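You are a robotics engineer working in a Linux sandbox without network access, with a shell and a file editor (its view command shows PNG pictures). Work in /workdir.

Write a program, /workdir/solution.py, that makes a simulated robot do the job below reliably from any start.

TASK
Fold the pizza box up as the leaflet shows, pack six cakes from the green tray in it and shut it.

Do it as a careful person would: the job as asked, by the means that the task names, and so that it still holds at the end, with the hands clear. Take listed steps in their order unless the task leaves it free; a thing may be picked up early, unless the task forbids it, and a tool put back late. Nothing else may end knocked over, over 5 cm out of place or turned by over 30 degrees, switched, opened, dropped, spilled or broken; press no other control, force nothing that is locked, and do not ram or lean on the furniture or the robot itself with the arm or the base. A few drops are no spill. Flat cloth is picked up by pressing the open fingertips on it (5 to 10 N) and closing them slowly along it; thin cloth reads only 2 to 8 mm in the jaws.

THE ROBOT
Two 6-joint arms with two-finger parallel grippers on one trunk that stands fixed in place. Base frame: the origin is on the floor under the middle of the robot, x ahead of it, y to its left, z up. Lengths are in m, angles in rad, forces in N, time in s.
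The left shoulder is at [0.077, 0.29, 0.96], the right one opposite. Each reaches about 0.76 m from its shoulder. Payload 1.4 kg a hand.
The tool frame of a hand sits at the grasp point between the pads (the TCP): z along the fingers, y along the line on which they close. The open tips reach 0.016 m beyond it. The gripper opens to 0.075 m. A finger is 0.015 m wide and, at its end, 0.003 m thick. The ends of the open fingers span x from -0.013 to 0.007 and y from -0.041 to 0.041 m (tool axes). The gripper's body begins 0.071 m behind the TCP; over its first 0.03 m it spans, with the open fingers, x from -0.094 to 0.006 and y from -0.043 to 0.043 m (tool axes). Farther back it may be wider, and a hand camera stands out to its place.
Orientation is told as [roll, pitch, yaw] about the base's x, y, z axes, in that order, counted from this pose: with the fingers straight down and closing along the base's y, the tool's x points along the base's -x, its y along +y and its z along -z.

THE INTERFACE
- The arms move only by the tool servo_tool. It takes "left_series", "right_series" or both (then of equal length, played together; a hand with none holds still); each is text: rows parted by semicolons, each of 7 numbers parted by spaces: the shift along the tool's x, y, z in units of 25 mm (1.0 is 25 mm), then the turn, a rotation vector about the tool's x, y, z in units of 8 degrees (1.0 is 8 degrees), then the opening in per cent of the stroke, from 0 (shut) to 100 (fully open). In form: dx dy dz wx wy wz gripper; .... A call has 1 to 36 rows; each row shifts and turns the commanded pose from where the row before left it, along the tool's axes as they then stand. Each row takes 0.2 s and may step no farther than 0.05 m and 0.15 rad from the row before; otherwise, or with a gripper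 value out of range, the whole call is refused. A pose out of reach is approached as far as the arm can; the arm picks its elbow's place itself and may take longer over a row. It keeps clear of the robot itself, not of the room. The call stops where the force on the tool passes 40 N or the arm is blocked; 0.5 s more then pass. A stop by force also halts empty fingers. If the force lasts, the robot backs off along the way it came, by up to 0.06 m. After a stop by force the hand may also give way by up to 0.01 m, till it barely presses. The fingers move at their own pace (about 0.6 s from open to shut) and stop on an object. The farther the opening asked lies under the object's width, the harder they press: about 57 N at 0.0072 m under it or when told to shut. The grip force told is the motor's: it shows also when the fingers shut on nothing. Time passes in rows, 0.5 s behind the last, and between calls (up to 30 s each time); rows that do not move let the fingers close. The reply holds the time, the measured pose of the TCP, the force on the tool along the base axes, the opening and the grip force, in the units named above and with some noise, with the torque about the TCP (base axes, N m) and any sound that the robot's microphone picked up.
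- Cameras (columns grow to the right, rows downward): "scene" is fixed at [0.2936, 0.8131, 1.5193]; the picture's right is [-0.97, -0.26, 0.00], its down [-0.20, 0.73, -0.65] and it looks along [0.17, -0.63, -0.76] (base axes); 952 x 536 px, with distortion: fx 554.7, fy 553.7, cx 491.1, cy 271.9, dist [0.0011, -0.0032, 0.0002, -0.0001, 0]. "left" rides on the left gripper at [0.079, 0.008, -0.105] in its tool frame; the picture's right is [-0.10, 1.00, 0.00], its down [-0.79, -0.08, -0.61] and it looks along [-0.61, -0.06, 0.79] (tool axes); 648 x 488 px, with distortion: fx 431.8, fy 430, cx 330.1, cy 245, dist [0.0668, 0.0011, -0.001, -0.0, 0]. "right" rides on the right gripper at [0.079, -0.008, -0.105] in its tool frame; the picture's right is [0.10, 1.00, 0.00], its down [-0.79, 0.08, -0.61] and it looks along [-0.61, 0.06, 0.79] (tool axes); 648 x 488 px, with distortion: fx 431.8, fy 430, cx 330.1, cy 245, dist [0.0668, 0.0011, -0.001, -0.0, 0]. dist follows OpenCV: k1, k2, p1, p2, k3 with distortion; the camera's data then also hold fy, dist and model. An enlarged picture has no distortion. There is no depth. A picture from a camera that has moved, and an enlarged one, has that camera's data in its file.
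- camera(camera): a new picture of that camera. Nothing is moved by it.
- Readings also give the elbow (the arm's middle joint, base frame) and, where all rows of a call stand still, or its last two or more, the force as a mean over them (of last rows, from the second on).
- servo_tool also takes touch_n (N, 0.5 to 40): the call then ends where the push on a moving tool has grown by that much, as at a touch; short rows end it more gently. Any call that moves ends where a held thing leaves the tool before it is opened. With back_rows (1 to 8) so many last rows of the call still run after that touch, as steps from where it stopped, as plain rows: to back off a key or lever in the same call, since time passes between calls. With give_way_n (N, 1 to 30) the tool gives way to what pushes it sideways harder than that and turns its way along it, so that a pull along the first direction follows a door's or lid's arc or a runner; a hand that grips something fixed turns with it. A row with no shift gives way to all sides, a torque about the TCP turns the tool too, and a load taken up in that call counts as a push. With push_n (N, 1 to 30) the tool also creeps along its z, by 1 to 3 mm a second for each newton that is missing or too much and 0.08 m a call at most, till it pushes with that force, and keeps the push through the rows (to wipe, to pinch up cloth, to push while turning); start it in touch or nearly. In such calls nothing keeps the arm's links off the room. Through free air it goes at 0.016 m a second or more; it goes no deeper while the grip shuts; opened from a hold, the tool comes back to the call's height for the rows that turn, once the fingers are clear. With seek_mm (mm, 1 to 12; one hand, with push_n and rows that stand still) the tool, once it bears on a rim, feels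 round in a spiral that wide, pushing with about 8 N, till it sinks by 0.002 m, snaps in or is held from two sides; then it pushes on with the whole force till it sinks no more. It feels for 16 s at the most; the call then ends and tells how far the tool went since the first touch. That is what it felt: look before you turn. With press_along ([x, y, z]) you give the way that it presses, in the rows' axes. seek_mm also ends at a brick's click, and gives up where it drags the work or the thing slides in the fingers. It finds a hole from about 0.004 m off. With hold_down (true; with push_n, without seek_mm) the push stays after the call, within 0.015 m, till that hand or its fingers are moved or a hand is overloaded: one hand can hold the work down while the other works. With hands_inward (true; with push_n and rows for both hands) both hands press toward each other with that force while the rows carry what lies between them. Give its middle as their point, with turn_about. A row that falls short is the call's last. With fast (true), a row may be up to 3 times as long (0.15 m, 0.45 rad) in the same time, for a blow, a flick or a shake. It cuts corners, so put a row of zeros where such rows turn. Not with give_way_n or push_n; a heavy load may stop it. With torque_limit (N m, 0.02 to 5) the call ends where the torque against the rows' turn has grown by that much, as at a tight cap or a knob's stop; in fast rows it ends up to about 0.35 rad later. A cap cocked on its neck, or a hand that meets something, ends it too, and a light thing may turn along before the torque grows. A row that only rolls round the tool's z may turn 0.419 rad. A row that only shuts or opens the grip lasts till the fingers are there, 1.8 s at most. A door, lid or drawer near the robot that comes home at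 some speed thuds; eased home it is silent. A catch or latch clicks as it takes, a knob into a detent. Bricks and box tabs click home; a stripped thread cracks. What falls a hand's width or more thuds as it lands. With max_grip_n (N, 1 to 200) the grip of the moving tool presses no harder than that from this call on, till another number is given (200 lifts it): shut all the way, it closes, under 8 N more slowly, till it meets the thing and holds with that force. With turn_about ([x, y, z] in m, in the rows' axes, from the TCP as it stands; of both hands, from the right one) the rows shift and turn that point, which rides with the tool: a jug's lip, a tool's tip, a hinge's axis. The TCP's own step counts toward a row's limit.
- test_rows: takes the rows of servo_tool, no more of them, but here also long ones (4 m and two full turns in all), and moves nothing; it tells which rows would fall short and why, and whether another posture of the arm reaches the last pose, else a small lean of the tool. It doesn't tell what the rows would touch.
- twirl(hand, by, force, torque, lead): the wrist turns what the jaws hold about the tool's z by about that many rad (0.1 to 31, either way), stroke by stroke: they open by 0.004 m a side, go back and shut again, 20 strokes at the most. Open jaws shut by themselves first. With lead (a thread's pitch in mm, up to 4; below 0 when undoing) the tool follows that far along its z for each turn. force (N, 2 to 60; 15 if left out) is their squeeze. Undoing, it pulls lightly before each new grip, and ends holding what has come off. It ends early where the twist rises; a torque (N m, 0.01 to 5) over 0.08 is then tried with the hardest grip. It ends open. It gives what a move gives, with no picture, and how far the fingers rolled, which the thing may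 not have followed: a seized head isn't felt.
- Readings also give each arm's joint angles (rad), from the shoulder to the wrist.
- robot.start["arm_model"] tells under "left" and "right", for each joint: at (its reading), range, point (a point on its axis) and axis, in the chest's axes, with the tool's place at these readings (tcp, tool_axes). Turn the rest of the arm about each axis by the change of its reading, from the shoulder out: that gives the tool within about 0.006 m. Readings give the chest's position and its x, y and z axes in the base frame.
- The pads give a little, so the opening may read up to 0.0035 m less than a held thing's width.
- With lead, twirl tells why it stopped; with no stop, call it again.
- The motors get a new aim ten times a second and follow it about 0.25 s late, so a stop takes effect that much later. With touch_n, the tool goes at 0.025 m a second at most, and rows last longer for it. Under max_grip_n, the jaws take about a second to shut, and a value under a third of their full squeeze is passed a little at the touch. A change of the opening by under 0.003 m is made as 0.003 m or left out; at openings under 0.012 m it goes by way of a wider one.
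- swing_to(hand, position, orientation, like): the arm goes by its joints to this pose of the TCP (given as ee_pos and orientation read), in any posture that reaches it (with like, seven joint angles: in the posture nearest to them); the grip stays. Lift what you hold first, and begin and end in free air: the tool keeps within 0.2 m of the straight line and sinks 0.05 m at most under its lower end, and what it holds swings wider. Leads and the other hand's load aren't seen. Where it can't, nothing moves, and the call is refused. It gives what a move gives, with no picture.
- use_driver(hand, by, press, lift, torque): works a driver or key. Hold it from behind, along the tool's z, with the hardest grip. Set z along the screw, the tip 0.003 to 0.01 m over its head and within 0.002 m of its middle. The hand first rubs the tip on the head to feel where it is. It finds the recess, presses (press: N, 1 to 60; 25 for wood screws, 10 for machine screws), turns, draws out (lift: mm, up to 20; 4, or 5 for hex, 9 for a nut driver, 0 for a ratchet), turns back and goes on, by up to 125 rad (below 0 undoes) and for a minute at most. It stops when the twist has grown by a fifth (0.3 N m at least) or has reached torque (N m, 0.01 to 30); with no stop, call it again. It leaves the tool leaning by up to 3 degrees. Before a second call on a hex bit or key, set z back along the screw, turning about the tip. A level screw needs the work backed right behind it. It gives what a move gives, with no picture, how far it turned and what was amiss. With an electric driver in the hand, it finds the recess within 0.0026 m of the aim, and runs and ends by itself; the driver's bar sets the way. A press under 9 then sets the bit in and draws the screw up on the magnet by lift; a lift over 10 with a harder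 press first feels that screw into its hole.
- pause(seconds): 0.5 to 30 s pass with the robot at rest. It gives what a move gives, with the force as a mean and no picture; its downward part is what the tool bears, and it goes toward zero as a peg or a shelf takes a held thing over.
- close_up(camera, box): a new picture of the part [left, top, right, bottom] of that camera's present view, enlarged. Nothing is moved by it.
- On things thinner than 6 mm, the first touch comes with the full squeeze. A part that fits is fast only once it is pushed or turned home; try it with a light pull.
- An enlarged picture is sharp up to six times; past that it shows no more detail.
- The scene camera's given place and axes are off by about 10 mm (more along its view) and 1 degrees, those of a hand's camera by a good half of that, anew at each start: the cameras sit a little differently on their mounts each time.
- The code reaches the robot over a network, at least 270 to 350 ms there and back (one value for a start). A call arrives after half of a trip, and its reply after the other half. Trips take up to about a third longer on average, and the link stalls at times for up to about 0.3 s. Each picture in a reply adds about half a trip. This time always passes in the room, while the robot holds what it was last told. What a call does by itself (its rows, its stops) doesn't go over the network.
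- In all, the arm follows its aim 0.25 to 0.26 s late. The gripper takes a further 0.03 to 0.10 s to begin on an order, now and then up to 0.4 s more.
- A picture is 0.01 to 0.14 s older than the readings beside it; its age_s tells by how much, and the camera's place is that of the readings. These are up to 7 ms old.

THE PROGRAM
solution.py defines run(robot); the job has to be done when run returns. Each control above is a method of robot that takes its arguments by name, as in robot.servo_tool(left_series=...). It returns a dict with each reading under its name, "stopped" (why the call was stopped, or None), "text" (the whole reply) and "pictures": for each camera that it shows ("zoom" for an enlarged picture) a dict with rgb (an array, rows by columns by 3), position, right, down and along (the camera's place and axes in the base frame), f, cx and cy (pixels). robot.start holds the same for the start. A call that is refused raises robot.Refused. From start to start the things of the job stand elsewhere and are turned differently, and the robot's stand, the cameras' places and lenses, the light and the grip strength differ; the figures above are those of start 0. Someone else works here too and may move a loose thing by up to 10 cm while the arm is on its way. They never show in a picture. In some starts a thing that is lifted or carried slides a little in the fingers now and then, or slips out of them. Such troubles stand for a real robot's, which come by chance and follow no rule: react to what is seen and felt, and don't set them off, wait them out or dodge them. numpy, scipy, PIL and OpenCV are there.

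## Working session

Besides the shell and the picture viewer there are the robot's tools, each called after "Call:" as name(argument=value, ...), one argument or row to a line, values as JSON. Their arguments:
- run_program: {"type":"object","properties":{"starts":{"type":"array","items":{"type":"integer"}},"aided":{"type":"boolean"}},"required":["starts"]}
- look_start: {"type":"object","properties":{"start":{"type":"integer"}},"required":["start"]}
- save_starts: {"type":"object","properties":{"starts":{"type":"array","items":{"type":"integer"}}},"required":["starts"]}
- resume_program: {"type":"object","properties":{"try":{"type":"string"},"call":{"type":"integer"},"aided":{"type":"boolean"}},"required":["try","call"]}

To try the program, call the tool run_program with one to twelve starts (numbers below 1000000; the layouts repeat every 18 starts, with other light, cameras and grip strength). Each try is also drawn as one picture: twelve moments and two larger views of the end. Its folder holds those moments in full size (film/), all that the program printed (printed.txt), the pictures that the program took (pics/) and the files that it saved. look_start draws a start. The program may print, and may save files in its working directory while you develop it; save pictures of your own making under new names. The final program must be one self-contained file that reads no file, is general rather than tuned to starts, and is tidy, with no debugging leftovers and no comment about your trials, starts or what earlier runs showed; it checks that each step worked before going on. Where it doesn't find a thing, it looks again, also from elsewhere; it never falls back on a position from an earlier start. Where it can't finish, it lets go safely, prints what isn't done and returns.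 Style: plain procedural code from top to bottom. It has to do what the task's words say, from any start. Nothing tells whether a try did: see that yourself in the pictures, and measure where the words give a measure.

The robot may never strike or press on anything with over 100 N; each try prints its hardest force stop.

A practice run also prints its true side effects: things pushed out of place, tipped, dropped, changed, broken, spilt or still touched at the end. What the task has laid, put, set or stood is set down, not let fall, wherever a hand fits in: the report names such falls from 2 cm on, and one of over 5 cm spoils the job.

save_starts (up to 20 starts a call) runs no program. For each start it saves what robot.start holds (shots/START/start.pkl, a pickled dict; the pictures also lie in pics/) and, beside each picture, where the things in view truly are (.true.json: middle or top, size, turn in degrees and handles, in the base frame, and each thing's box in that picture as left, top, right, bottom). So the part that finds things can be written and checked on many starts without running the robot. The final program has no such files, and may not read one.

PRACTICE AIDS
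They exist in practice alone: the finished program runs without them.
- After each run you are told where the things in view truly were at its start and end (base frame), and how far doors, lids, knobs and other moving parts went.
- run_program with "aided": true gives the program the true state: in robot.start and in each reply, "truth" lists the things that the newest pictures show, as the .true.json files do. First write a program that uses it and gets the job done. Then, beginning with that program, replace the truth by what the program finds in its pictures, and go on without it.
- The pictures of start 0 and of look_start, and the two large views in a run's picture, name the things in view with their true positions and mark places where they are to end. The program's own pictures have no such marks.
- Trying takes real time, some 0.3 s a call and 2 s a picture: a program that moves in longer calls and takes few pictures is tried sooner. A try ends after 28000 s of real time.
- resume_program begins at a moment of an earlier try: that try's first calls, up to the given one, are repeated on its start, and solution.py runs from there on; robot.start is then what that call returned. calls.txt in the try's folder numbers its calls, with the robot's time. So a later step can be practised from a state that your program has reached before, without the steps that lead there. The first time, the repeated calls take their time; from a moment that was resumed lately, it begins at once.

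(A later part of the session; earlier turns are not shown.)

```bash
cd /workdir; cat dev/see.py dev/see2.py
```

```text
ARM_DOUBT = np.array([0.015, 0.018, 0.014, 0.04, 0.04, 0.04, 0.008, 0.006, 0.006, 0.004, 0.004, 0.007, 0.008, 0.008, 0.008])
SAG = np.array([(0, 0, 0), (0.005, 0.003, 0.001), (0, 0.01, 0.003), (0, 0, 0.016), (0, 0, 0), (0, 0, 0)])
NUDGE = 0.25 * ARM_DOUBT * (np.arange(15) < 9) + 1e-6
WOBBLE = np.array([0.001, 0.001, 0.001, 0.005, 0.005, 0.005])
BOX_DOUBT = np.array([0.05, 0.05, 0.3])
PALE = np.float32([-0.5, 1.0, 0.5])
CUBE = np.array([(x, y, z) for x in (-1, 1) for y in (-1, 1) for z in (-1, 1)])
FINGER = np.array([(0.006, -0.001, 0.001), (0.006, 0.004, 0.001), (-0.012, 0.004, 0.001), (-0.012, -0.001, 0.001), (0.008, -0.003, -0.076),
                   (0.008, 0.027, -0.076), (-0.085, -0.003, -0.072), (-0.085, 0.02, -0.072), (0.008, 0.027, -0.065)])
FINGER_ENDS = np.array([(0.005, -0.0395, 0.0), (0.005, 0.0395, 0.0)])
FINGER_OUTLINES = [[(-50, 62), (-38, 48), (-6, 2), (0, 0), (6, 2), (12, 24), (13, 64)], [(-4, 66), (-8, 24), (-6, 3), (0, 0), (7, 3), (45, 51), (60, 64)]]


def read_pose(reply, hand):
    R = Rotation.from_euler('xyz', reply[hand + '_orientation']).as_matrix() @ DOWN
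    return np.array(reply[hand + '_ee_pos']) + R @ TIP, R


def joint_errors(hand, q):
    """How far the joints stand from their readings: by their offsets, and sagging under the arm's weight."""
    return X[hand][:6] + SAG @ np.sin(np.cumsum(q[1:4]) - [0, 0.2405, 0])


def true_pose(hand, tip, R):
    q = joints(hand, tip, R)[0]
    tip, R = chain(hand, q + joint_errors(hand, q))[:2]
    return tip + X[hand][6:9], R


def blot(view, points):
    hull = cv2.convexHull(np.clip(project(view, points), -9999, 9999).astype(np.int32))
    cv2.fillPoly(view['open'], [hull], 0)
    cv2.polylines(view['open'], [hull], True, 0, 16)


def view_of(name, picture, reply):
    """A picture with what is needed to place its camera, the logarithms of its colours, and where it is free of the robot."""
    view = dict(picture, name=name, axes=np.array([picture['right'], picture['down'], picture['along']], float).T)
    view['logs'] = np.log(cv2.GaussianBlur(np.asarray(picture['rgb'], np.float32), (0, 0), 1.0) + 5)
    view['open'] = np.zeros(view['logs'].shape[:2], np.float32)
    view['open'][4:410 if name in HANDS else -4, 4:-4] = 1
    if name in HANDS:
        view['tool'] = read_pose(reply, name)
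    eye, axes = lens(view)
    for hand in HANDS:
        tip, R = true_pose(hand, *read_pose(reply, hand))
        for sign in (-1, 1):
            blot(view, tip + ((FINGER + [0, reply[hand + '_grip_width'] / 2, 0]) * [1, sign, 1]) @ R.T)
        for *centre, radius in spheres(hand, (tip, R, reply[hand + '_grip_width']))[10:] if hand != name else []:
            if unit(centre - eye) @ axes[:, 2] > 0.55:
                blot(view, centre + CUBE * radius)
    return view


def lens(view):
    """Place and axes of a view's camera under the present estimates."""
    position, axes = np.array(view['position'], float), view['axes']
    seat = X[view['name']][-6:] + X['wobble'] if view['name'] in HANDS else X['wobble']
    position, axes = position + axes @ seat[:3], axes @ turned(seat[3:])
    if view['name'] in HANDS:
        tip, R = true_pose(view['name'], *view['tool'])
        change = R @ view['tool'][1].T
        position, axes = tip + change @ (position - view['tool'][0]), change @ axes
    return position, axes


def project(view, points):
    position, axes = lens(view)
    q = (points - position) @ axes
    xy = q[..., :2] / np.maximum(q[..., 2:], 0.01)
    k = view.get('dist', (0, 0))
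    r2 = np.minimum((xy ** 2).sum(-1, keepdims=True), 2.0)
    return xy * (1 + k[0] * r2 + k[1] * r2 ** 2) * [view['f'], view.get('fy', view['f'])] + [view['cx'], view['cy']]


def sample(image, pixels):
    flat = np.clip(pixels, -9999, 9999).reshape(-1, pixels.shape[-2], 2).astype(np.float32)
    return cv2.remap(image, flat, None, cv2.INTER_LINEAR, borderMode=cv2.BORDER_REPLICATE).reshape(pixels.shape[:-1] + image.shape[2:])


def visible_rim(view, panels=NAMES):
    """Those points on the cut edges and bent creases of these panels that the camera sees: their places in the blank, their panels,
    their pixels, the normals there, and whether they lie flat on the table."""
    eye = lens(view)[0]
    turns, shifts = frames = panel_frames()
    eyes = np.einsum('nji,nj->ni', turns, eye - shifts)
    sharp = np.array([True] + [angle_of(name) > 25 for name in NAMES[1:]])
    keep = np.array([name in panels for name in NAMES])[RIM_PANEL] & sharp[RIM_HINGE]
    points, inward, panel = RIM[keep], RIM_INWARD[keep], RIM_PANEL[keep]
    points[:, 2] += np.sign(eyes[panel, 2] - HALF_CARD) * HALF_CARD
    world = placed(points, panel, frames)
    pixels = project(view, world)
    seen = sample(view['open'], pixels[None])[0] > 0.5
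    for k in np.flatnonzero(~np.isclose(turns[:, 2, 2], 1, atol=0.002) | (shifts[:, 2] > TABLE + 0.01)):
        local = (world - shifts[k]) @ turns[k]
        part = (HALF_CARD - local[:, 2]) / (eyes[k, 2] - local[:, 2] + 1e-9)
        seen &= ~((panel != k) & (part > 0) & (part < 1) & inside(OUTLINES[k], local + part[:, None] * (eyes[k] - local)))
    along, across = (project(view, placed(points + way * 0.001, panel, frames)) - pixels for way in (np.cross(inward, UP), inward))
    length = np.linalg.norm(along, axis=1, keepdims=True) + 1e-9
    normal = along[:, ::-1] * [-1, 1] / length * np.sign(along[:, :1] * across[:, 1:] - along[:, 1:] * across[:, :1])
    seen &= length[:, 0] * np.linalg.norm(world - eye, axis=1) > 0.00045 * view['f']
    flat = (world[:, 2] < TABLE + 0.005) & (RIM_HINGE[keep] == 0)
    return [column[seen] for column in (points, panel, pixels, normal, flat)]


def edge_strength(view, pixels, normal, flat, offsets):
    """How clearly the picture has an edge at these offsets along each normal, from 0 to 1. Flat card is mostly paler than the table."""
    places, along = pixels[:, None] + normal[:, None] * offsets[:, None], normal[:, None, ::-1] * [-2, 2]
    step = sum(side * sample(view['logs'], places + side * 1.5 * normal[:, None] + k * along) for k in (-1, 0, 1) for side in (-1, 1)) / 3
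    step = np.maximum(step @ PALE * flat[:, None], np.linalg.norm(step, axis=2) * np.where(flat, 0.45, 0.6)[:, None])
    return step / (step + 0.12) * sample(view['open'], places)


def match(view, reach):
    """Pairs the visible rim points with the picture's edges within reach (pixels)."""
    points, panel, pixels, normal, flat = visible_rim(view)
    if not len(points):
        return view, points, panel, pixels, normal, 0
    offsets = np.arange(-reach, reach + 0.1, 0.5)
    strength = edge_strength(view, pixels, normal, flat, offsets)
    best = (strength * np.exp(-0.5 * (offsets / reach) ** 2 * ((reach > 4) | ~flat[:, None]))).argmax(1)
    good = (strength[np.arange(len(best)), best] > 0.28) & (best > 0) & (best < len(offsets) - 1)
    return view, points[good], panel[good], (pixels + normal * offsets[best][:, None])[good], normal[good], len(points)


def misfit(pairs):
    frames = panel_frames()
    return np.concatenate([[]] + [((project(view, placed(points, panel, frames)) - pixels) * normal).sum(1) for view, points, panel, pixels, normal, _ in pairs])


def solve(pairs, priors, scale=1.5, also=list):
    """Adjusts the estimates named in priors (name: (expected value, doubt)) to the paired points."""
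    centre, doubt = (np.concatenate([np.broadcast_to(prior[k], X[name].shape) for name, prior in priors.items()]) for k in (0, 1))
    ends = np.cumsum([len(X[name]) for name in priors])[:-1]

    def residual(x):
        X.update(zip(priors, np.split(centre + x * doubt, ends)))
        error = misfit(pairs) / scale
        return np.concatenate([0.5 * np.sign(error) * np.sqrt(np.log1p(error ** 2)), x, also()])

    residual(least_squares(residual, (np.concatenate([X[name] for name in priors]) - centre) / doubt, max_nfev=12, xtol=1e-4).x)


def refine(views, doubts, reaches=(12, 7, 4, 3)):
    priors = {name: (X[name].copy(), doubt) for name, doubt in doubts.items()}
    for reach in reaches:
        solve([match(view, reach) for view in views], priors, max(1.2, reach / 3))


def support(*views):
    """What part of the rim points in view lie on edges of the pictures; toward a half where there are few."""
    pairs = [match(view, 3) for view in views]
    return ((abs(misfit(pairs)) < 2).sum() + 10) / (sum(pair[-1] for pair in pairs) + 20)


def edge_field(view, blur):
    """For each pixel, the doubled direction of the edges near it, and the slope toward pale."""
    slopes = np.gradient(view['logs'], axis=(1, 0))
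    xx, yy, xy = ((a * b).sum(2) for a, b in (slopes[:1] * 2, slopes[1:] * 2, slopes))
    lines = np.dstack([xx - yy, 2 * xy]) * (view['open'] / (xx + yy + 0.03 ** 2))[..., None]
    field = cv2.GaussianBlur(np.dstack([lines * 0.06, *(slope @ PALE * view['open'] for slope in slopes)]), (0, 0), blur) * np.float32(2.5 * blur)
    return field / (np.linalg.norm(field.reshape(*field.shape[:2], 2, 2), axis=3).repeat(2, 2) + 0.2)


def search_box(view, shift, turn, step):
    """Puts the box where its rim fits the picture best, within this shift and turn."""
    points, panel, _, normal, flat = (column[::2] for column in visible_rim(dict(view, open=np.ones_like(view['open']))))
    centre = box_frame()[0]
    world = placed(points, panel) - centre
    field = edge_field(view, np.clip(0.4 * step * view['f'] / np.linalg.norm(lens(view)[0] - centre), 1.5, 8))
    steps = np.arange(-round(shift / step), round(shift / step) + 1) * step
    shifts = np.stack(np.meshgrid(steps, steps, [0.0]), -1).reshape(-1, 3)
    best = -np.inf
    for angle in np.arange(-round(turn / step / 4), round(turn / step / 4) + 1) * step * 4:
        a = np.arctan2(normal[:, 1], normal[:, 0]) - angle
        pattern = np.c_[np.cos(2 * a), np.sin(2 * a), 0.5 * flat * np.cos(a), 0.5 * flat * np.sin(a)]
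        score = np.einsum('snk,nk->s', sample(field, project(view, centre + world @ turned(UP * angle).T + shifts[:, None])), pattern)
        if score.max() > best:
            best, change = score.max(), [*shifts[score.argmax()][:2], angle]
    X['box'] = X['box'] + change


def finger_pixels(hand, views):
    """Where the ends of the open fingers are in that hand's pictures."""
    slopes = [np.sqrt(sum((d ** 2).sum(2) for d in np.gradient(view['logs'], axis=(0, 1)))) for view in views]
    edges = sum(slope / (slope + 0.05) for slope in slopes).astype(np.float32)
    tip, R = true_pose(hand, *views[0]['tool'])
    sign = 1 if hand == 'left' else -1
    found = []
    for outline, (x, y) in zip(FINGER_OUTLINES[::sign], project(views[0], tip + FINGER_ENDS @ R.T).astype(int)):
        pattern = cv2.polylines(np.zeros((141, 141), np.float32), [np.int32(np.multiply(outline, [sign, 1]) + 70)], False, 1, 2)
        score = cv2.filter2D(edges, -1, pattern - cv2.GaussianBlur(pattern, (0, 0), 3))[y - 60:y + 61, x - 60:x + 61]
        found.append(np.add(cv2.minMaxLoc(score)[3], [x - 60, y - 60]))
    return np.array(found)


def calibrate(hand, replies, priors):
    """Finds the arm's errors from its pictures of its fingers and the box; returns the views and the part of the rim points that agree."""
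    views = [view_of(hand, reply['pictures'][hand], reply) for reply in replies]
    ends = finger_pixels(hand, views)

    def fingers():
        tip, R = true_pose(hand, *views[0]['tool'])
        return (project(views[0], tip + FINGER_ENDS @ R.T) - ends).ravel() / 1.5

    solve([], {hand: (0, ARM_DOUBT)}, also=fingers)
    views = [view_of(hand, reply['pictures'][hand], reply) for reply in replies]
    pairs, priors = [], {hand: (0, ARM_DOUBT), **priors}
    for view in views:
        box, arm = X['box'], X[hand]
        for pitch, swing in itertools.product((0, 0.05, -0.05, 0.1, -0.1), (0, 0.06, -0.06)) if not pairs else [(0, 0)]:
            X[hand] = arm + pitch * np.eye(15)[3] + swing * np.eye(15)[4]
            search_box(view, 0.05 if not pairs else 0.03, 0.16, 0.005)
            refine([view], {'box': BOX_DOUBT, 'wobble': WOBBLE * 10}, (16, 10, 6, 3))
            found = [match(view, 3)] if support(view) > 0.68 else []
            X['box'], X[hand], X['wobble'] = box, arm, np.zeros(6)
            if found:
                pairs += found
                solve(pairs, priors, 20, fingers)
                break
    solve(pairs, priors, 3, fingers)
    return views, np.mean(abs(misfit(pairs)) < 5) * len(pairs) / len(views) if pairs else 0


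def agreement(views, panels, slack):
    """How well these panels' outlines lie on edges of the pictures, give or take some pixels."""
    total = 0.0
    for view in views:
        _, _, pixels, normal, flat = visible_rim(view, panels)
        if len(pixels):
            total += (edge_strength(view, pixels, normal, flat, np.arange(-slack, slack + 0.1, 1.5)).max(1) - 0.3 - 0.012 * slack).sum()
    return total


def search_angle(views, name):
    """Sets a hinge to the angle at which the pictures agree best with its panel and those that it carries."""
    panels = [other for other in NAMES if name in lineage(other)]
    outline = PANELS[name][1]
    span = np.ptp(np.vstack([PANELS[other][1] for other in panels]) @ cross(UP, unit(outline[1] - outline[0])))
    scores = {}
    for angle in np.arange(-15 if name.endswith('ear') else 0, 126, np.degrees(0.004 / span)):
        believe(name, angle)
        scores[angle] = agreement(views, panels, 3)
    believe(name, max(scores, key=scores.get))


def fit(views, hinges, doubt):
    """Adjusts the box's place, these hinges and, a little, the arms that took the views."""
    X.update({view['name']: S['calibrated', view['name']] for view in views})
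    refine(views, {'box': doubt, **{view['name']: NUDGE for view in views}, **dict.fromkeys(hinges, 10.0)}, (10, 6, 3))


def locate(views, hinges):
    """Finds the box in these views, near where it was or else farther off, and measures these hinges. True if it was found."""
    before, fits = dict(X), []
    for search, view in itertools.product([(0.024, 0.12, 0.004), (0.14, 0.7, 0.007)], views):
        X.update(before)
        search_box(view, *search)
        for name in hinges:
            search_angle(views, name)
        fit(views, hinges, BOX_DOUBT)
        fits.append((support(*views), dict(X)))
        if fits[-1][0] > 0.68 or len(fits) == len(views) and max(part for part, _ in fits) > 0.55:
            break
    part, estimates = max(fits, key=lambda option: option[0])
    X.update(estimates if part > 0.42 else before)
    note('locate', hinges, np.round([part for part, _ in fits], 2))  #D
    return part > 0.42


CELL = 0.002
GRID = np.stack(np.meshgrid(np.arange(0.1, 0.9, CELL), np.arange(-0.6, 0.75, CELL), [TABLE]), -1)[:, :, 0]


def from_above(view, height):
    """A picture's colours and where it is free of the robot, drawn over a grid at this height above the table."""
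    pixels = project(view, GRID + UP * height)
    return sample(view['logs'], pixels), sample(view['open'], pixels)


def ring_mean(image, inner, outer):
    radius = np.hypot(*np.mgrid[-outer:outer + 1, -outer:outer + 1])
    ring = np.float32((radius >= inner) & (radius <= outer))
    return cv2.filter2D(image, -1, ring / ring.sum())


def cakes_in(view):
    """Where cakes stand: each has an orange bar in the middle of a pale disc."""
    logs, free = from_above(view, 0.031)
    orange = logs[..., 0] - logs[..., 2]
    pale = ring_mean(orange, 6.5, 9)
    spread = np.sqrt(np.maximum(ring_mean(orange ** 2, 6.5, 9) - pale ** 2, 0))
    score = (ring_mean(orange, 0, 2) - pale - 2 * spread) * (ring_mean(free, 0, 7) > 0.95) * (S['clear'] > 0.015) * (GRID[..., 1] > -0.48)
    cakes = []
    for i, j in np.argwhere((score > 0.3) & (score == cv2.dilate(score, np.ones((15, 15))))):
        patch = np.s_[max(i - 7, 0):i + 8, max(j - 7, 0):j + 8]
        bar = orange[patch] > (orange[i, j] + pale[i, j]) / 2
        cakes.append(GRID[patch][bar].mean(0) + UP * 0.0035)
    return cakes


def table_map(view):
    """The table from above: its colours against those of the flat blank, where the blank is, and where the picture shows it."""
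    logs, free = from_above(view, 0.0)
    logs, free = cv2.blur(logs, (3, 3)), free > 0.5
    local = ((GRID - box_frame()[0]) @ box_frame()[1]).reshape(-1, 3)
    card = np.any([inside(outline, local) for outline in OUTLINES], 0).reshape(free.shape)
    return logs - np.median(logs[card & free], 0), card, free


def find_leaflet(view):
    """Maps how far each place on the table is from the white leaflet behind the blank."""
    logs, card, free = table_map(view)
    red, green, blue = np.moveaxis(logs, 2, 0)
    white = (blue - red > 0.15) & (blue > -0.1) & (green - red < 0.3) & free & ~card & (GRID[..., 0] > X['box'][0] + 0.1) & (GRID[..., 1] > -0.33)
    patches = cv2.findContours(cv2.morphologyEx(np.uint8(white), cv2.MORPH_CLOSE, np.ones((5, 5))), cv2.RETR_EXTERNAL, cv2.CHAIN_APPROX_SIMPLE)[0]
    if patches:
        region = cv2.fillPoly(np.zeros(white.shape, np.uint8), [cv2.convexHull(max(patches, key=cv2.contourArea))], 1)
        S['clear'] = (cv2.distanceTransform(1 - region, cv2.DIST_L2, 5) - cv2.distanceTransform(region, cv2.DIST_L2, 5)) * CELL


def find_box(view):
    """Searches a picture of the table for the box; True if it is there."""
    X['box'] = np.array([0.44, 0.18, 0.0])
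    search_box(view, 0.24, 0.9, 0.008)
    refine([view], {'box': BOX_DOUBT, 'wobble': WOBBLE * 8}, (7, 4, 3))
    found = support(view) > 0.8
    X['wobble'] = np.zeros(6)
    return found


def find_edge(views):
    """Finds how far ahead the table begins: its wood is warmer in colour than the floor and the robot."""
    beside, table, seen = abs(GRID[..., 1] - X['box'][1]) < 0.2, 1.0, 1.0
    for logs, card, free in map(table_map, views):
        table = table + (((logs[..., 0] - logs[..., 2] > -0.1) | card) & free & beside).sum(0)
        seen = seen + (free & beside).sum(0)
    S['edge'] = GRID[0, (table < 0.5 * seen) & (GRID[0, :, 0] < X['box'][0] - 0.13), 0].max(initial=0.1)
```

```bash
cd /workdir; cat dev/mot.py dev/act.py
```

```text
# The robot's last reply, what each hand was last told, and what is known of the work place.
S = {'left end': 0.63, 'clear': np.ones(GRID.shape[:2]), 'edge': 0.1, 'cakes': [], 'clicks': 0, 'tries': 0}
FRICTION = np.array([0.0035, 0.015, 0.011, 0.012, 0.009, 0.008])
FLEX = np.array([0.0005, 0.0005, 0.00025])


class Trouble(Exception):
    pass


def pose(tip, R, grip=0.0, push=(0, 0, 0), twist=(0, 0, 0)):
    """What a hand is to do: fingertip place, axes, opening (m), and the force and torque it is to exert."""
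    return np.array(tip, float), R, grip, np.array([*push, *twist], float)


def measured(hand):
    return true_pose(hand, *read_pose(S['reply'], hand))


def resync(hand, grip):
    S['aim', hand] = pose(*measured(hand), grip)
    S['sent', hand] = read_pose(S['reply'], hand)
    S['slack', hand], S['trim', hand] = np.zeros(6), np.zeros(3)


def begin(robot):
    S['robot'], S['reply'] = robot, robot.start
    for hand in HANDS:
        resync(hand, min(0.075, robot.start[hand + '_grip_width']))


def readings(hand, aim):
    """The joint readings at which the hand truly is at this pose, and their margin to a limit."""
    q, margin = joints(hand, aim[0] - X[hand][6:9], aim[1])
    q = q - joint_errors(hand, q)
    return q, min(margin + 0.1, joints(hand, *chain(hand, q)[:2])[1])


def strained(hand, aim, slack=0.0):
    """The pose to ask of the soft arm so that it comes to `aim` and pushes as wanted there."""
    q = readings(hand, (aim[0] + FLEX * aim[3][:3], aim[1]))[0]
    tip, _, points, axes = chain(hand, q)
    torque = np.cross(axes, tip - points) @ aim[3][:3] + axes @ aim[3][3:]
    return pose(*chain(hand, q + torque / STIFFNESS + slack)[:2], aim[2])


def command(hand, aim):
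    moved = readings(hand, aim)[0] - readings(hand, S['aim', hand])[0]
    S['slack', hand] = np.clip(S['slack', hand] + 3 * moved, -FRICTION, FRICTION)
    return strained(hand, (aim[0] + S['trim', hand], *aim[1:]), S['slack', hand])[:2]


def between(a, b, step, turn):
    w = Rotation.from_matrix(a[1].T @ b[1]).as_rotvec()
    n = int(np.ceil(max(1e-6, np.linalg.norm(b[0] - a[0]) / step, np.linalg.norm(w) / turn, np.linalg.norm(b[3][:3] - a[3][:3]) / 3)))
    return [(a[0] + (b[0] - a[0]) * k, a[1] @ Rotation.from_rotvec(w * k).as_matrix(), a[2] + (b[2] - a[2]) * k, a[3] + (b[3] - a[3]) * k)
            for k in np.arange(1, n + 1) / n]


def through(hand, poses, step=0.03, turn=0.1):
    poses = [S['aim', hand], *poses]
    return [p for a, b in zip(poses, poses[1:]) for p in between(a, b, step, turn)]


def row(hand, aim):
    (a, A), (b, B) = S['sent', hand], command(hand, aim)
    shift = A.T @ (b - B @ TIP - a + A @ TIP)
    turn = Rotation.from_matrix(A.T @ B).as_rotvec()
    part = min(1.0, 0.049 / max(np.linalg.norm(shift), 1e-9), 0.148 / max(np.linalg.norm(turn), 1e-9))
    B = A @ Rotation.from_rotvec(turn * part).as_matrix()
    S['sent', hand], S['aim', hand] = (a - A @ TIP + A @ shift * part + B @ TIP, B), aim
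    return ' '.join('%.5f' % x for x in [*shift * part / 0.025, *np.degrees(turn * part) / 8, np.clip(aim[2] / 0.00075, 0, 100)])


def play(paths, carrying=False, again=True, **options):
    """Runs the hands along their lists of poses, while a hand that has none keeps up its push."""
    paths = {hand: paths.get(hand, [S['aim', hand]]) for hand in HANDS if hand in paths or S['aim', hand][3].any()}
    n = max(len(path) for path in paths.values())
    paths = {hand: path + path[-1:] * (n - len(path)) for hand, path in paths.items()}
    check(paths)  #D
    series = {hand + '_series': ';'.join(row(hand, aim) for aim in path[:36]) for hand, path in paths.items()}
    reply = S['reply'] = S['robot'].servo_tool(**series, **options)
    S['clicks'] += reply['text'].count('click')
    log()  #D
    astray = [hand for hand in HANDS if reply['stopped'] or hand + ' hand out of reach' in reply['text']]
    for hand in astray:
        resync(hand, S['aim', hand][2])
    slipped = re.search(r'row (\d+).*left the tool', reply['stopped'] or '')
    if reply['stopped'] and (carrying or not slipped):
        raise Trouble(reply['stopped'])
    done = int(slipped[1]) - 1 if slipped else min(n - bool(astray and again), 36)
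    if done < n:
        play({hand: path[done:done + 1] * 2 * bool(astray) + path[done:] for hand, path in paths.items()}, carrying, not astray, **options)


def go(hand, *poses, step=0.03, turn=0.1, wait=0, **options):
    play({hand: through(hand, poses, step, turn) + [poses[-1]] * wait}, **options)


def settle(hand, *poses, **options):
    """Goes through these poses in free air and from then on makes up for what the soft arm lies off the last."""
    go(hand, *poses, wait=2, **options)
    S['trim', hand] = np.clip(S['trim', hand] + poses[-1][0] - measured(hand)[0], -0.015, 0.015)


FINGER_BALLS = [(-0.003, 0.003, -0.006, 0.006), (-0.012, 0.007, -0.03, 0.011), (-0.012, 0.012, -0.062, 0.016), (-0.04, 0.01, -0.062, 0.014),
                (-0.072, 0.01, -0.075, 0.013), (-0.01, 0.025, -0.095, 0.018), (-0.075, 0.025, -0.095, 0.018)]
HAND_BALLS = [(x, y, -0.105, 0.021) for x in (-0.014, -0.074) for y in (-0.024, 0.024)] + [
    (-0.044, 0, -0.135, 0.032), (-0.044, 0, -0.17, 0.034), (0.087, 0, -0.13, 0.024), (0.04, 0, -0.135, 0.01)]


def spheres(hand, aim):
    """Balls (x, y, z, radius) that cover the arm at this pose, from the fingertips to the shoulder."""
    tip, R, gap = aim[:3]
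    _, _, points, axes = chain(hand, joints(hand, tip, R)[0])
    balls = np.array([(x, side * (y + gap / 2), z, r) for x, y, z, r in FINGER_BALLS for side in (-1, 1)] + HAND_BALLS)
    balls[:, :3] = tip + balls[:, :3] @ R.T
    arm = [points[4] + axes[4] * 0.05 * np.sign(axes[4] @ (points[1] - points[0] + UP * 0.02))]
    arm += [points[k] + (points[k - 1] - points[k]) * (i + 1) / n for k, n in ((4, 2), (3, 6), (2, 6)) for i in range(n)]
    return np.vstack([balls, np.c_[arm, np.full(len(arm), 0.036)]])


def claimed(hand, aim):
    """The balls where the robot takes the arm to be when it is sent to this pose."""
    return spheres(hand, strained(hand, aim))


def apart(a, b):
    return (cdist(a[:, :3], b[:, :3]) - a[:, 3:] - b[:, 3]).min()


def off_card(balls, frames=None):
    turns, shifts = frames or panel_frames()
    local = np.einsum('kji,nkj->nki', turns, balls[:, None, :3] - shifts)
    return (np.linalg.norm(local - np.clip(local, *BOUNDS), axis=2) - balls[:, 3:]).min()


def off_room(balls, rise=0.0):
    """The room that the balls leave to the trunk's front plate, also while they rise by so much, to the left end of the work place
    and to the leaflet, which leans back."""
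    plate = np.hypot(np.maximum(balls[:, 0] - 0.16, 0), np.maximum(abs(balls[:, 2] + rise / 2 - 0.865) - 0.025 - rise / 2, 0))
    leaflet = sample(S['clear'], (balls[None, :, :2] - GRID[0, 0, :2]) / CELL)[0] + 0.25 * (balls[:, 2] - TABLE)
    return (np.min([plate, leaflet, S['left end'] - balls[:, 1]], 0) - balls[:, 3])[:-8].min()


GAZE = unit([-0.36, 0.0, 0.93])
EYE = np.array([0.079, 0.0, -0.121])
OPEN = 0.075
SHOTS = {'left': [(0, -0.09, 0, 0, 15), (0.06, -0.06, -85, 0, 25), (-0.06, 0.04, -85, 0, -15), (0, 0.11, 0, 30, 0), (0, 0.06, 0, -30, 0),
                  (0.06, 0.2, 85, 0, 25), (-0.06, 0.1, 85, 0, -15), (0, 0.26, 0, 0, 0)],
         'right': [(0, -0.12, 0, 0, 15), (-0.06, -0.09, -70, 0, 10), (-0.06, -0.04, 70, 0, 10), (0, -0.04, 0, 25, 10), (0, -0.06, 0, -25, 10),
                   (-0.04, -0.12, 0, 0, -15), (0, 0.04, 0, 0, 25)]}
PARK = {'left': np.array([0.24, 0.5, 0.98]), 'right': np.array([0.26, -0.42, 0.94])}


def facing(x):
    """Axes of an upright tool whose x points this way."""
    return np.array([unit(x), cross(-UP, unit(x)), -UP]).T


def outward(hand, point):
    return unit((point - SHOULDER[hand]) * [1, 1, 0])


def best(options):
    """The option with the highest merit, which comes first in each. On a further try a near rival may win."""
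    if not (options := list(options)):
        raise Trouble('no arm reaches there')
    return max(options, key=lambda option: option[0] + 0.003 * S['tries'] * np.random.randn())


def margin(hand, *poses):
    return min(readings(hand, aim)[1] for aim in poses)


def eased(hand, aim, pivot=None, limit=60):
    """The pose, leaned toward the shoulder about its tip or a pivot as far as the arm needs to reach it."""
    pivot = aim[0] if pivot is None else pivot
    turns = (rot(cross(outward(hand, aim[0]), UP), lean) for lean in range(0, limit + 1, 2))
    poses = ((pivot + T @ (aim[0] - pivot), T @ aim[1], *aim[2:]) for T in turns)
    return next((p for p in poses if margin(hand, p) > 0.05), aim)


def viewing(hand, point, R, distance=0.3):
    return eased(hand, pose(point - R @ (EYE + GAZE * distance), R, OPEN), point)


def other(hand):
    return HANDS[hand == 'left']


def raised(hand, aim, height):
    return eased(hand, pose([*aim[0][:2], max(aim[0][2], TABLE + height)], aim[1], aim[2]))


def parked(hand):
    return pose(PARK[hand], facing(-outward(hand, PARK[hand])), S['aim', hand][2])


def route(hand, aim):
    """A way through free air to this pose, and the room that it leaves beyond what is needed."""
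    start, rest, frames = pose(*S['aim', hand][:3]), claimed(other(hand), S['aim', other(hand)]), panel_frames()

    def room(p):
        balls = spheres(hand, p)
        return np.array([apart(claimed(hand, p), rest) - 0.04, off_card(balls, frames) - 0.025, off_room(balls) - 0.015,
                         (balls[:, 2] - balls[:, 3]).min() - TABLE - 0.05, margin(hand, p) * 0.1])

    excused = np.minimum(np.minimum(room(start), room(aim)) - 0.003, 0)
    best = -np.inf, None
    for stops in [[]] + [[raised(hand, p, height) for p in (start, aim)] for height in (0.15, 0.22, 0.3)] + [
            [raised(hand, start, height), parked(hand), raised(hand, aim, height)] for height in (0.1, 0.3)]:
        q = [joints(hand, *p[:2])[0] for p in [start, *stops, aim]]
        way = [pose(*chain(hand, a + (b - a) * k)[:2], aim[2]) for a, b in zip(q, q[1:])
               for k in np.linspace(0, 1, 2 + int(np.linalg.norm((b - a) * [1.3, 1.3, 1, 1, 1, 1]) / 0.13))[1:]]
        best = max(best, (min((room(p) - excused).min() for p in way), way), key=lambda option: option[0])
        if best[0] >= 0:
            break
    return best[::-1]


def park(hand):
    S['trim', hand] = np.zeros(3)
    go(hand, *route(hand, parked(hand))[0], step=0.045, turn=0.145)


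def make_room(hand, aim, needed=False):
    """Parks the other arm if it is idle and in the way of this pose."""
    idle = S['aim', other(hand)]
    if not idle[3].any() and (needed or apart(claimed(hand, aim), claimed(other(hand), idle)) < 0.033):
        park(other(hand))


def travel(hand, aim, *then, **options):
    """Goes to a pose through free air, and on through further poses in straight lines."""
    make_room(hand, aim, route(hand, aim)[1] < 0)
    way, room = route(hand, aim)
    S['trim', hand] = np.zeros(3)
    if room < -0.005: note('TIGHT route', hand, round(room * 1000))  #D
    go(hand, *way, *then, step=0.045, turn=0.145, **options)


def picture(name):
    reply = {**S['reply'], **S['robot'].camera(camera=name)}
    logpic(name, reply)  #D
    return reply


def snap(name):
    reply = picture(name)
    return view_of(name, reply['pictures'][name], reply)


def overview(hand, point, back, distance):
    out = outward(hand, point)
    travel(hand, viewing(hand, point, rot(cross(out, UP), back) @ facing(-out), distance), wait=1)
    return snap(hand)


def survey(hand, priors):
    """Calibrates an arm from pictures of the flat blank; returns them if they agree with the result."""
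    replies = []
    for u, v, roll, sideways, back in SHOTS[hand]:
        point = on_box(u, v)
        out = outward(hand, point)
        aims = (viewing(hand, point, rot(out, sideways * k) @ rot(cross(out, UP), 5 + (back - 5) * k) @ rot(UP, roll) @ facing(-out)) for k in (1, 0.6, 0.2))
        if aim := next((aim for aim in aims if off_room(spheres(hand, aim)) > 0.02 and margin(hand, aim) > 0.03), None):
            travel(hand, aim, wait=1)
            replies.append(picture(hand))
    if MOCK: S['calibrated', hand] = X[hand]; return [None]  #D
    views, quality = calibrate(hand, replies, priors)
    note('calibrated', hand, len(replies), round(quality, 2), np.round(X[hand] * 1000))  #D
    S['calibrated', hand] = X[hand]
    resync(hand, OPEN)
    return views if quality > 0.65 else []


def get_bearings():
    """Finds the blank, the leaflet and the table's edge, and calibrates both arms."""
    pictures = [view_of(name, S['reply']['pictures'][name], S['reply']) for name in ('scene', 'left')]
    for y in (0.2, 0.05, 0.35):
        if any(map(find_box, pictures)):
            S['left end'] = max(0.63, X['box'][1] + 0.47)
            find_leaflet(pictures[0])
            if (views := survey('left', {'box': (X['box'], BOX_DOUBT)})) and survey('right', {}):
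                park('right')
                park('left')
                if MOCK: return mock_bearings()  #D
                find_edge(views)
                scene = snap('scene')
                refine([scene], {'wobble': WOBBLE * 8}, (20, 12, 6, 3))
                if support(scene) > 0.7:
                    find_leaflet(scene)
                X['wobble'] = np.zeros(6)
                bearings_info()  #D
                return
        park('right')
        view = overview('left', np.array([0.4, y, TABLE]), 10, 0.42)
        park('left')
        pictures = [snap('scene'), view]
    raise Trouble('the flat box was not found')


def inspect(*hinges, hands=HANDS[::-1]):
    """Looks at the box from above, finds it anew and measures these hinges."""
    for back, distance in (15, 0.36), (0, 0.44), (30, 0.4):
        middle = placed(RIM, RIM_PANEL)[np.isin(RIM_PANEL, [0, *map(NAMES.index, hinges)])].mean(0)
        views = [overview(hand, middle - 0.02 * outward(hand, middle), back, distance) for hand in hands]
        if MOCK: return  #D
        found = locate(views, hinges)
        found = compare(hinges, found)  #D
        X.update({hand: S['calibrated', hand] for hand in hands})
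        if found:
            return
    raise Trouble('the box was lost from sight')


def look(*hands):
    """A last look from just over the work."""
    if MOCK: return  #D
    views = [snap(hand) for hand in hands]
    fit(views, [], np.array([0.003, 0.003, 0.02]))
    if look_info(views): return  #D
    if support(*views) < 0.42:
        raise Trouble('the box is not where it was')


def note_cakes(view):
    """Brings the list of cakes up to date where this view shows the table."""
    found = cakes_in(view)
    if MOCK: return mock_cakes(view)  #D
    cakes_info(view, found)  #D
    for cake in S['cakes']:
        shown = sample(view['open'], project(view, cake + CUBE[None] * [0.02, 0.02, 0] + UP * 0.028)).all()
        if not shown and all(np.linalg.norm(cake - fresh) > 0.04 for fresh in found):
            found.append(cake)
    S['cakes'] = found


def find_cakes():
    """Looks over the table to the right of the box, and farther round, till six cakes are known."""
    for shift in (0, 0), (0, 0), (-0.09, 0), (0.07, -0.08), (0.07, 0.1), (-0.05, -0.14), (-0.05, 0.18):
        loose = [cake for cake in S['cakes'] if np.linalg.norm(cake - on_box(0, 0)) > 0.13]
        middle = np.mean(loose, 0) if loose else np.array([0.42, max(X['box'][1] - 0.36, -0.25), TABLE])
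        point = np.clip(middle + [*shift, 0], [0.3, -0.35, 0], [0.6, 0.2, 1])
        note_cakes(overview('right', point, 10, 0.4))
        if len(S['cakes']) == 6:
            return
    raise Trouble('six cakes were not found')
```

```bash
cd /workdir; sed -n 1,360p dev/two.py
```

```text
SPRINGBACK = [0, 13, 17, 29, 40, 54, 71, 102, 119, 144, 160], [0, 0, 3, 10, 16, 24, 34, 51, 63, 79, 94]
CREASE_MOMENT = 1.3
ROLL = 35


def springs_back(name, peak):
    believe(name, max(angle_of(name), np.interp(peak, *SPRINGBACK)))


def lifted(hand, height=0.075):
    aim = pose(*S['aim', hand][:3])
    return raised(hand, aim, max(height, aim[0][2] - TABLE + 0.04))


def lift(hand, height=0.075):
    make_room(hand, lifted(hand, height))
    go(hand, pose(*S['aim', hand][:3]), lifted(hand, height))


def let_go():
    play({hand: through(hand, [pose(*S['aim', hand][:3])]) for hand in HANDS})
    play({hand: through(hand, [lifted(hand)]) for hand in HANDS})


def hovering(hand, aim, distance=0.08):
    return eased(hand, pose(aim[0] - aim[1][:, 2] * distance, *aim[1:3]))


def hardest(hand, aim, direction, most=18.0):
    """The hardest push this way that the soft arm gives at this pose without taking itself for blocked."""
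    (a, A, *_), (b, B, *_) = (strained(hand, pose(*aim[:3], unit(direction) * force)) for force in (0, 10))
    return unit(direction) * min(most, 1.0 / np.linalg.norm(b - a), 3.6 / Rotation.from_matrix(A.T @ B).magnitude())


def stances(hand, spots, against, angles={}):
    """Poses in which the shut fingers can press on the card at these spots, each with its merit."""
    frames, found = panel_frames(angles), []
    for spot in spots:
        point = on_box(*(*spot, 0.003)[:3])
        out = outward(hand, point)
        for back, sideways, roll in itertools.product((-15, 0, 15, 28, 40), (-30, -15, 0, 15, 30), range(-100, 101, 40)):
            aim = pose(point, rot(cross(out, UP), back) @ rot(out, sideways) @ rot(UP, roll) @ facing(-out))
            reach = margin(hand, aim)
            if reach > 0.05 and point[0] > S['edge'] + 0.02:
                balls = spheres(hand, aim)
                room = min(off_card(balls[2:], frames), 0.015) + min(off_room(balls, 0.1), 0.02) + min((balls[14:, 2] - balls[14:, 3]).min() - TABLE, 0.05)
                if room > 0.06 and off_card(balls[2:], frames) > 0.004:
                    aim = pose(*aim[:3], against + hardest(hand, aim, -UP))
                    found.append((min(reach, 0.25) * 0.15 - np.hypot(back, sideways) * 0.0002 + 2 * room - 0.003 * aim[3][2], aim))
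    return found


def team_up(works, spots, against, angles):
    """The best pair of a work, given as (hand, merit, poses, particulars), and a hold for the other hand."""
    pairs, frames = [], panel_frames()
    for hand in {work[0] for work in works}:
        holder = other(hand)
        holds = [(merit, aim, claimed(holder, raised(holder, aim, 0.075)), np.vstack([claimed(holder, aim), spheres(holder, aim)]))
                 for merit, aim in stances(holder, spots, against, angles)]
        rated = [(merit + np.interp(margin(hand, *poses), [-1, 0.04, 0.2], [-2, 0.012, 0.06]) + 3 * min(off_card(spheres(hand, poses[1])[8:], frames), 0.012), poses, how)
                 for worker, merit, poses, how in works if worker == hand]
        for merit, poses, how in sorted(rated, key=lambda work: -work[0])[:14]:
            waiting, busy = claimed(hand, poses[0]), np.vstack([balls(hand, p) for p in poses for balls in (claimed, spheres)[:1 + p[3].any()]])
            merit += 2 * min(min(off_room(spheres(hand, p), 0.05) for p in poses), 0.02)
            for worth, aim, over, down in holds:
                spin = max(abs(cross(p[0] - aim[0], p[3])[2]) for p in poses)
                room = min(apart(over, waiting), apart(down, busy), 0.045)
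                pairs.append((merit + worth + 3 * room - 0.2 * max(spin - 0.25, 0), hand, how, aim, poses))
    _, hand, how, aim, poses = best(pairs)
    plan_info(hand, how, aim, poses)  #D
    return hand, how, aim, poses[0]


def press(hand, aim):
    go(hand, raised(hand, aim, aim[0][2] - TABLE + 0.015))
    go(hand, pose(*aim[:3]), pose(*aim[:3], UP * aim[3][2] * 0.7), aim, step=0.006)


def get_ready(works, spots, against=np.zeros(3), angles={}):
    """Brings both hands over their places and looks; returns the working hand, the particulars of its work and the hold."""
    hand, how, stance, first = team_up(works, spots, against, angles)
    travel(hand, first)
    travel(other(hand), raised(other(hand), stance, max(0.075, stance[0][2] - TABLE + 0.03)))
    look(*HANDS)
    return hand, how, stance


def supposing(place, function, *arguments):
    """What the function would give with the box at this place."""
    now, X['box'] = X['box'], np.array(place, float)
    result = function(*arguments)
    X['box'] = now
    return result


def best_place(ideal, rest=(-0.02, 0.05), follow=0.0):
    """The place nearest to an ideal one where the box is clear of the tray, the leaflet and the trunk and has the point `rest` on the table.
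    The ideal turn grows by `follow` for each metre farther left. Returns the place, its cost and that of the present place."""
    origin, B = box_frame()
    rim = (placed(RIM, RIM_PANEL)[::4] - origin) @ B

    def cost(place):
        points = supposing(place, lambda: box_frame()[0] + rim @ box_frame()[1].T)
        rooms = [off_room(np.c_[points, np.zeros(len(points))]), cdist(points[:, :2], S['tray'][:, :2]).min() - 0.06, supposing(place, on_box, *rest)[0] - S['edge']]
        off = place - ideal - UP * follow * (place[1] - ideal[1])
        return abs(off) @ [1, 0.5, 0.15] + 4 * np.maximum(0.035 - np.array(rooms), 0).sum()

    place = np.array([ideal[0], max(ideal[1], S['tray'][:, 1].max() + 0.3), ideal[2]])
    for step in [0.03] * 6 + [0.01] * 4 + [0.004] * 3:
        place = min((place + np.multiply(way, [step, step, 3 * step]) for way in itertools.product((0, -1, 1), repeat=3)), key=cost)
    return place, cost(place), cost(X['box'])


def drag(place):
    """Both hands press on the card and slide it to this place (x, y, turn)."""
    origin, change = box_frame()[0], place - X['box']

    def path(hand, aim):
        points = [origin + k * change * [1, 1, 0] + turned(UP * change[2] * k) @ (aim[0] - origin) for k in np.linspace(0, 1.1, 16)]
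        pull = (points[-1] - points[0]) / max(np.linalg.norm(points[-1] - points[0]), 0.03)
        return [eased(hand, pose(point + 0.006 * pull, aim[1], 0, (0.4 * pull - UP) * 8), limit=24) for point in points]

    def spots(*vs):
        return [(u, v) for u in (-0.04, 0.02, 0.06) for v in vs if supposing(place, on_box, u, v)[0] > S['edge'] + 0.02][:2 * len(vs)]

    works = [('left', merit, [raised('left', aim, 0.075), *path('left', aim)[::15]], aim) for merit, aim in stances('left', spots(0.16), np.zeros(3))]
    _, *aims = get_ready(works, spots(-0.02, -0.11))
    for hand, aim in zip(HANDS, aims):
        press(hand, pose(*aim[:3], -UP * 8))
    play({hand: (way := path(hand, aim)) + way[-1:] * 3 for hand, aim in zip(HANDS, aims)})
    show('dragged to %s' % np.round(place * [1000, 1000, 57.3]), HANDS)  #D
    X['box'] = place
    play({hand: [pose(*S['aim', hand][:3], -UP * 4)] * 2 for hand in HANDS})
    let_go()


def section(name, place, sign, sideways, way=1):
    """An upright plane across a crease of the base: a point under the crease, the way outward, the axes of a tool that closes in it."""
    outline = PANELS[name][1]
    along = unit(outline[1] - outline[0])
    out = box_frame()[1] @ cross(UP, along) * way
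    R = rot(out, sideways) @ facing(sign * cross(out, UP))
    return on_box(*((outline[0] + outline[1]) / 2 + np.abs(along) * place)[:2], max(-0.006 * R[2, 0], 0.01 * R[2, 0])), out, R


def finger(plane, s, z, push=0.0, down=0.0, gap=0.07, lean=4.0, which=1):
    """The pose that has the outer fingertip (or the inner one) at s beyond the crease and z over the table, and pushes inward and down."""
    point, out, R = plane
    T = rot(cross(UP, out), lean)
    return pose(point + out * s + UP * z - which * T @ out * gap / 2, T @ R, gap, -out * push - UP * down)


def fingertip(hand, plane, which=1):
    """Where that fingertip has got to in the plane."""
    point, out, _ = plane
    tip, R = measured(hand)
    tip = tip - FLEX * S['aim', hand][3][:3] + which * R[:, 1] * np.sign(R[:, 1] @ out) * S['reply'][hand + '_grip_width'] / 2
    return np.array([out, UP]) @ (tip - point)


def catch_path(plane, width, force, resistance, top):
    """Carries an edge up by friction till the crease has given way."""
    path = []
    for a in np.radians(top) * np.linspace(0, 1, 23) ** 1.35:
        along, across = force * np.cos(a), resistance * min(1, 0.12 + a / 0.24)
        path.append(finger(plane, width * np.cos(a), width * np.sin(a), along * np.cos(a) + across * np.sin(a), along * np.sin(a) - across * np.cos(a)))
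    return path


def feel_table(hand, plane, s):
    """Sets the outer finger on the table and returns the plane with the height that it felt."""
    go(hand, finger(plane, s, 0.015))
    go(hand, finger(plane, s, 0), finger(plane, s, 0, 0, 4), step=0.006, wait=1)
    info('table', hand, plane)  #D
    return plane[0] + UP * np.clip(fingertip(hand, plane)[1], -0.006, 0.008), *plane[1:]


def awkwardness(plane, width, place, sign, sideways, way=1):
    """A flap is best taken in its middle, with the hand upright, and where the finger finds the table beyond it."""
    return -0.001 * abs(sideways) - 0.1 * abs(place) - max(S['edge'] + 0.03 - (plane[0] + plane[1] * width)[0], 0)


def catch_edge(name, width, way, force, top, spots, onward=lambda plane: [], angles={}):
    """Lifts the edge that lies this far from a crease, outward or across the base, while the other hand holds the card down beyond it."""
    resistance = CREASE_MOMENT * np.linalg.norm(np.diff(PANELS[name][1][:2], axis=0)) / width + 0.2
    works = []
    for hand, *how in itertools.product(HANDS, (-0.045, -0.015, 0.015), (-1, 1), range(-36, 37, 6), [way]):
        plane = section(name, *how)
        poses = [eased(hand, finger(plane, width + 0.01, 0.08)), *catch_path(plane, width, force, resistance, top)[::11], *onward(plane)[::-5]]
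        works.append((hand, awkwardness(plane, width, *how), poses, how))
    hand, how, stance = get_ready(works, spots, plane[1] * force * 0.45, angles)
    press(other(hand), stance)
    point, out, R = plane = feel_table(hand, section(name, *how), width + 0.01)
    go(hand, finger(plane, width, 0, 3, 2), finger(plane, width, 0, force, 2), step=0.005, wait=2)
    info('edge', hand, plane)  #D
    plane = point + out * np.clip(fingertip(hand, plane)[0] - width, -0.006, 0.006), out, R
    path = catch_path(plane, width, force, resistance, top)
    play({hand: path})
    info('carried', hand, plane)  #D
    return hand, plane, path


def break_side(where):
    """Breaks a side's crease: one hand holds that side flat, the other lifts the opposite edge of the blank."""
    name, width, sign = where + ' side', 0.2539, 1 if where == 'far' else -1
    hand, plane, path = catch_edge(name, width, -1, 6, 33, [(sign * 0.119, v) for v in (-0.06, -0.035, -0.01, 0.015)])
    s, z = fingertip(hand, plane)
    if np.hypot(s, z) > width - 0.013:
        springs_back(name, np.degrees(np.arctan2(z, s)))
        play({hand: path[-2:4:-2] + [finger(plane, width + 0.012, 0.012)]})
    note('broken r%.0f' % (np.hypot(s, z) * 1000))  #D
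    let_go()


def sweep_pose(plane, width, angle, resistance):
    """Holds a flap at this angle: up to upright with the finger's face behind its edge, from there with the tip on its back."""
    a = np.radians(angle)
    depth = np.interp(angle, [90, 130], [0.014, 0.009])
    if angle <= 90:
        push = resistance * np.interp(angle, [20, 90], [1.6, 1])
        return finger(plane, width * np.cos(a) + 0.001, max(0.002, width * np.sin(a) - depth), push, (push * np.sin(a) - resistance) * np.cos(a),
                      np.interp(angle, [50, 90], [0.07, 0.03]))
    radius, force = width - depth, resistance * width / (width - depth)
    return finger(plane, radius * np.cos(a) + HALF_CARD * np.sin(a), HALF_CARD + radius * np.sin(a) - HALF_CARD * np.cos(a),
                  force * np.sin(a), -force * np.cos(a), 0.03)


def last_push(hand, plane, width, peak, resistance):
    """A side that is to stay upright has to be pressed hard against its stop."""
    aim = sweep_pose(plane, width, peak, resistance)
    return pose(*aim[:3], hardest(hand, aim, -0.42 * plane[1] - UP, 15.0)) if peak > 130 else aim


def raise_flap(name, width, peak, places, spots):
    """Raises a flap of the base whose edge is off the table while the other hand holds the base down."""
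    resistance = CREASE_MOMENT * np.linalg.norm(np.diff(PANELS[name][1][:2], axis=0)) / width
    works = []
    for hand, *how in itertools.product(HANDS, places, (-1, 1), range(-42, 43, 6)):
        plane = section(name, *how)
        poses = [eased(hand, finger(plane, width + 0.01, 0.08)), finger(plane, 0.02, width + 0.035, gap=0.04), *(sweep_pose(plane, width, a, resistance) for a in (10, 50, 90)), last_push(hand, plane, width, peak, resistance)]
        works.append((hand, awkwardness(plane, width, *how), poses, how))
    hand, how, stance = get_ready(works, spots, plane[1] * resistance * 0.7)
    press(other(hand), stance)
    now = angle_of(name)
    plane = feel_table(hand, section(name, *how), width * np.cos(np.radians(now)) + 0.01)
    go(hand, *(sweep_pose(plane, width, a, resistance * min(1, 0.1 + (a - now) / 25)) for a in np.linspace(now, min(peak - 6, 138), 24)),
       last_push(hand, plane, width, peak, resistance), step=0.02, wait=3)
    for _ in range(4):
        if peak > 130 and fingertip(hand, plane)[1] > 0.0245:
            info('dwell', hand, plane)  #D
            go(hand, S['aim', hand], wait=2)
    s, z = fingertip(hand, plane)
    reached = np.degrees(np.arctan2(z - HALF_CARD, s) - HALF_CARD / width)
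    info('reached %.0f F%.0f' % (reached, np.linalg.norm(S['aim', hand][3])), hand, plane)  #D
    springs_back(name, reached)
    now = angle_of(name)
    go(hand, *(sweep_pose(plane, width, a, resistance * k) for a, k in zip(np.linspace(reached, min(now, 90), 6), np.linspace(1, 0, 6))),
       finger(plane, width * np.cos(np.radians(now)) + 0.014, width * np.sin(np.radians(now)) - 0.008, gap=0.04))
    info('off', hand, plane)  #D
    let_go()


def fold_side(where):
    sign = 1 if where == 'near' else -1
    raise_flap(where + ' side', 0.0509, 148, (-0.045, -0.015, 0.015), [(sign * u, v) for u in (0.055,) for v in (-0.06, -0.035, -0.01, 0.015)])


def grasping(hand, name, point, R, gap, angles):
    """The pose of a hand that holds a panel by its faces; point and axes are told for the flat blank."""
    turns, shifts = panel_frames(angles)
    k = NAMES.index(name)
    return eased(hand, pose(turns[k] @ point + shifts[k], turns[k] @ R, gap), limit=10)


def along_knots(knots, n):
    return [[np.interp(k, np.arange(len(knots)), column) for column in zip(*knots)] for k in np.linspace(0, len(knots) - 1, n)]


def wall_grip(how, gap=0.0, force=0.0):
    """The right hand's pose on the double front wall."""
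    u, sign, lean = how
    B = box_frame()[1]
    return pose(on_box(u, -0.078, 0.027), rot(B[:, 1], -lean) @ facing(sign * B[:, 0]), gap, -UP * force, -B[:, 0] * force * 0.015)


def wall_grips():
    """The ways to grip the front wall where it now stands, with the merit of each and the room that it takes up."""
    found = {}
    for how in itertools.product((-0.06, -0.02, 0.02, 0.06), (-1, 1), range(0, 41, 10)):
        aim = wall_grip(how, 0, 8)
        reach = margin('right', aim, hovering('right', aim, 0.05))
        if reach > 0.04:
            balls = np.vstack([claimed('right', aim), spheres('right', aim)])
            found[how] = np.interp(reach, [0.04, 0.15], [0, 0.02]) + np.interp(off_room(balls[len(balls) // 2:], 0.03), [-0.1, 0.012, 0.03], [-2, 0, 0.02]) - 0.0002 * how[2], balls
    return found


def take_box(how):
    """The right hand grips the front wall."""
    travel('right', hovering('right', wall_grip(how, 0.05), 0.08))
    look('right')
    settle('right', hovering('right', wall_grip(how, 0.05), 0.04))
    go('right', wall_grip(how, 0.05), step=0.012, wait=1)
    go('right', wall_grip(how), wait=4)
    show('taken %s' % (how,), ['right'])  #D
    if MOCK: return  #D
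    if not 0.004 < S['reply']['right_grip_width'] < 0.02:
        raise Trouble('the front wall is not in the fingers')


def move_box(how, place):
    steps = along_knots([X['box'], place], 2 + int(np.linalg.norm((place - X['box']) * [40, 40, 9])))
    go('right', *(supposing(step, wall_grip, how, 0, 1) for step in steps))
    X['box'] = place
    go('right', wall_grip(how, 0, 8), wait=1)
    show('moved to %s' % np.round(place * [1000, 1000, 57.3]), ['right'])  #D


def leave_box(how):
    go('right', wall_grip(how), wall_grip(how, 0.035), wait=2)
    go('right', hovering('right', S['aim', 'right'], 0.07))


def carry(place):
    """Moves the formed box to this place."""
    here, there = wall_grips(), supposing(place, wall_grips)
    how = best((here[how][0] + there[how][0] - 0.1 * abs(how[0]), how) for how in here if how in there)[1]
    take_box(how)
    move_box(how, place)
    leave_box(how)


def tab_path(name, point, R, ahead, peak, lid, n):
    """The left hand comes to a panel, takes it by its faces and turns it in to `peak`, while it leans the lid to that angle."""
    outline, now = PANELS[name][1], angle_of(name)
    point = np.array([*point, HALF_CARD]) + R[:, 0] * 0.004
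    first = grasping('left', name, point, rot(outline[1] - outline[0], ahead) @ R, 0.055 if outline[0, 1] > 0.1 else 0.035, {})
    bends = (dict(zip((name, 'lid'), (np.interp(k, [0, 1], [now + max(ahead, 0), peak]), np.interp(k, [0, 0.5], [angle_of('lid'), lid])))) for k in np.linspace(0, 1, n))
    return [hovering('left', first, 0.06), first, *(grasping('left', name, point, R, 0, angles) for angles in bends)]


def tab_works(name, point, directions, peak, lids):
    """The ways to bend a panel with the fingers in one of these directions, the first of which are the better."""
    works = []
    for (rank, into), sign, ahead, lid in itertools.product(enumerate(directions), (-1, 1), (0, -12, 12), lids):
        R = np.array([cross(sign * UP, into), sign * UP, into]).T
        if 'wing' not in name or R[0, 0] * point[0] < 0:
            how = name, point, R, ahead, peak, lid
            works.append(('left', -0.0005 * abs(ahead) - 0.008 * rank - 0.0004 * abs(lid - angle_of('lid')), tab_path(*how, 5), how))
    return works


def bend_tab(how):
    """Bends the panel and holds it a while, so that its crease takes the set."""
    name, point, R, _, peak, lid = how
    hand, poses = 'left', tab_path(*how, 21)
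    settle(hand, hovering(hand, poses[1], 0.03))
    go(hand, poses[1], step=0.01, wait=1)
```

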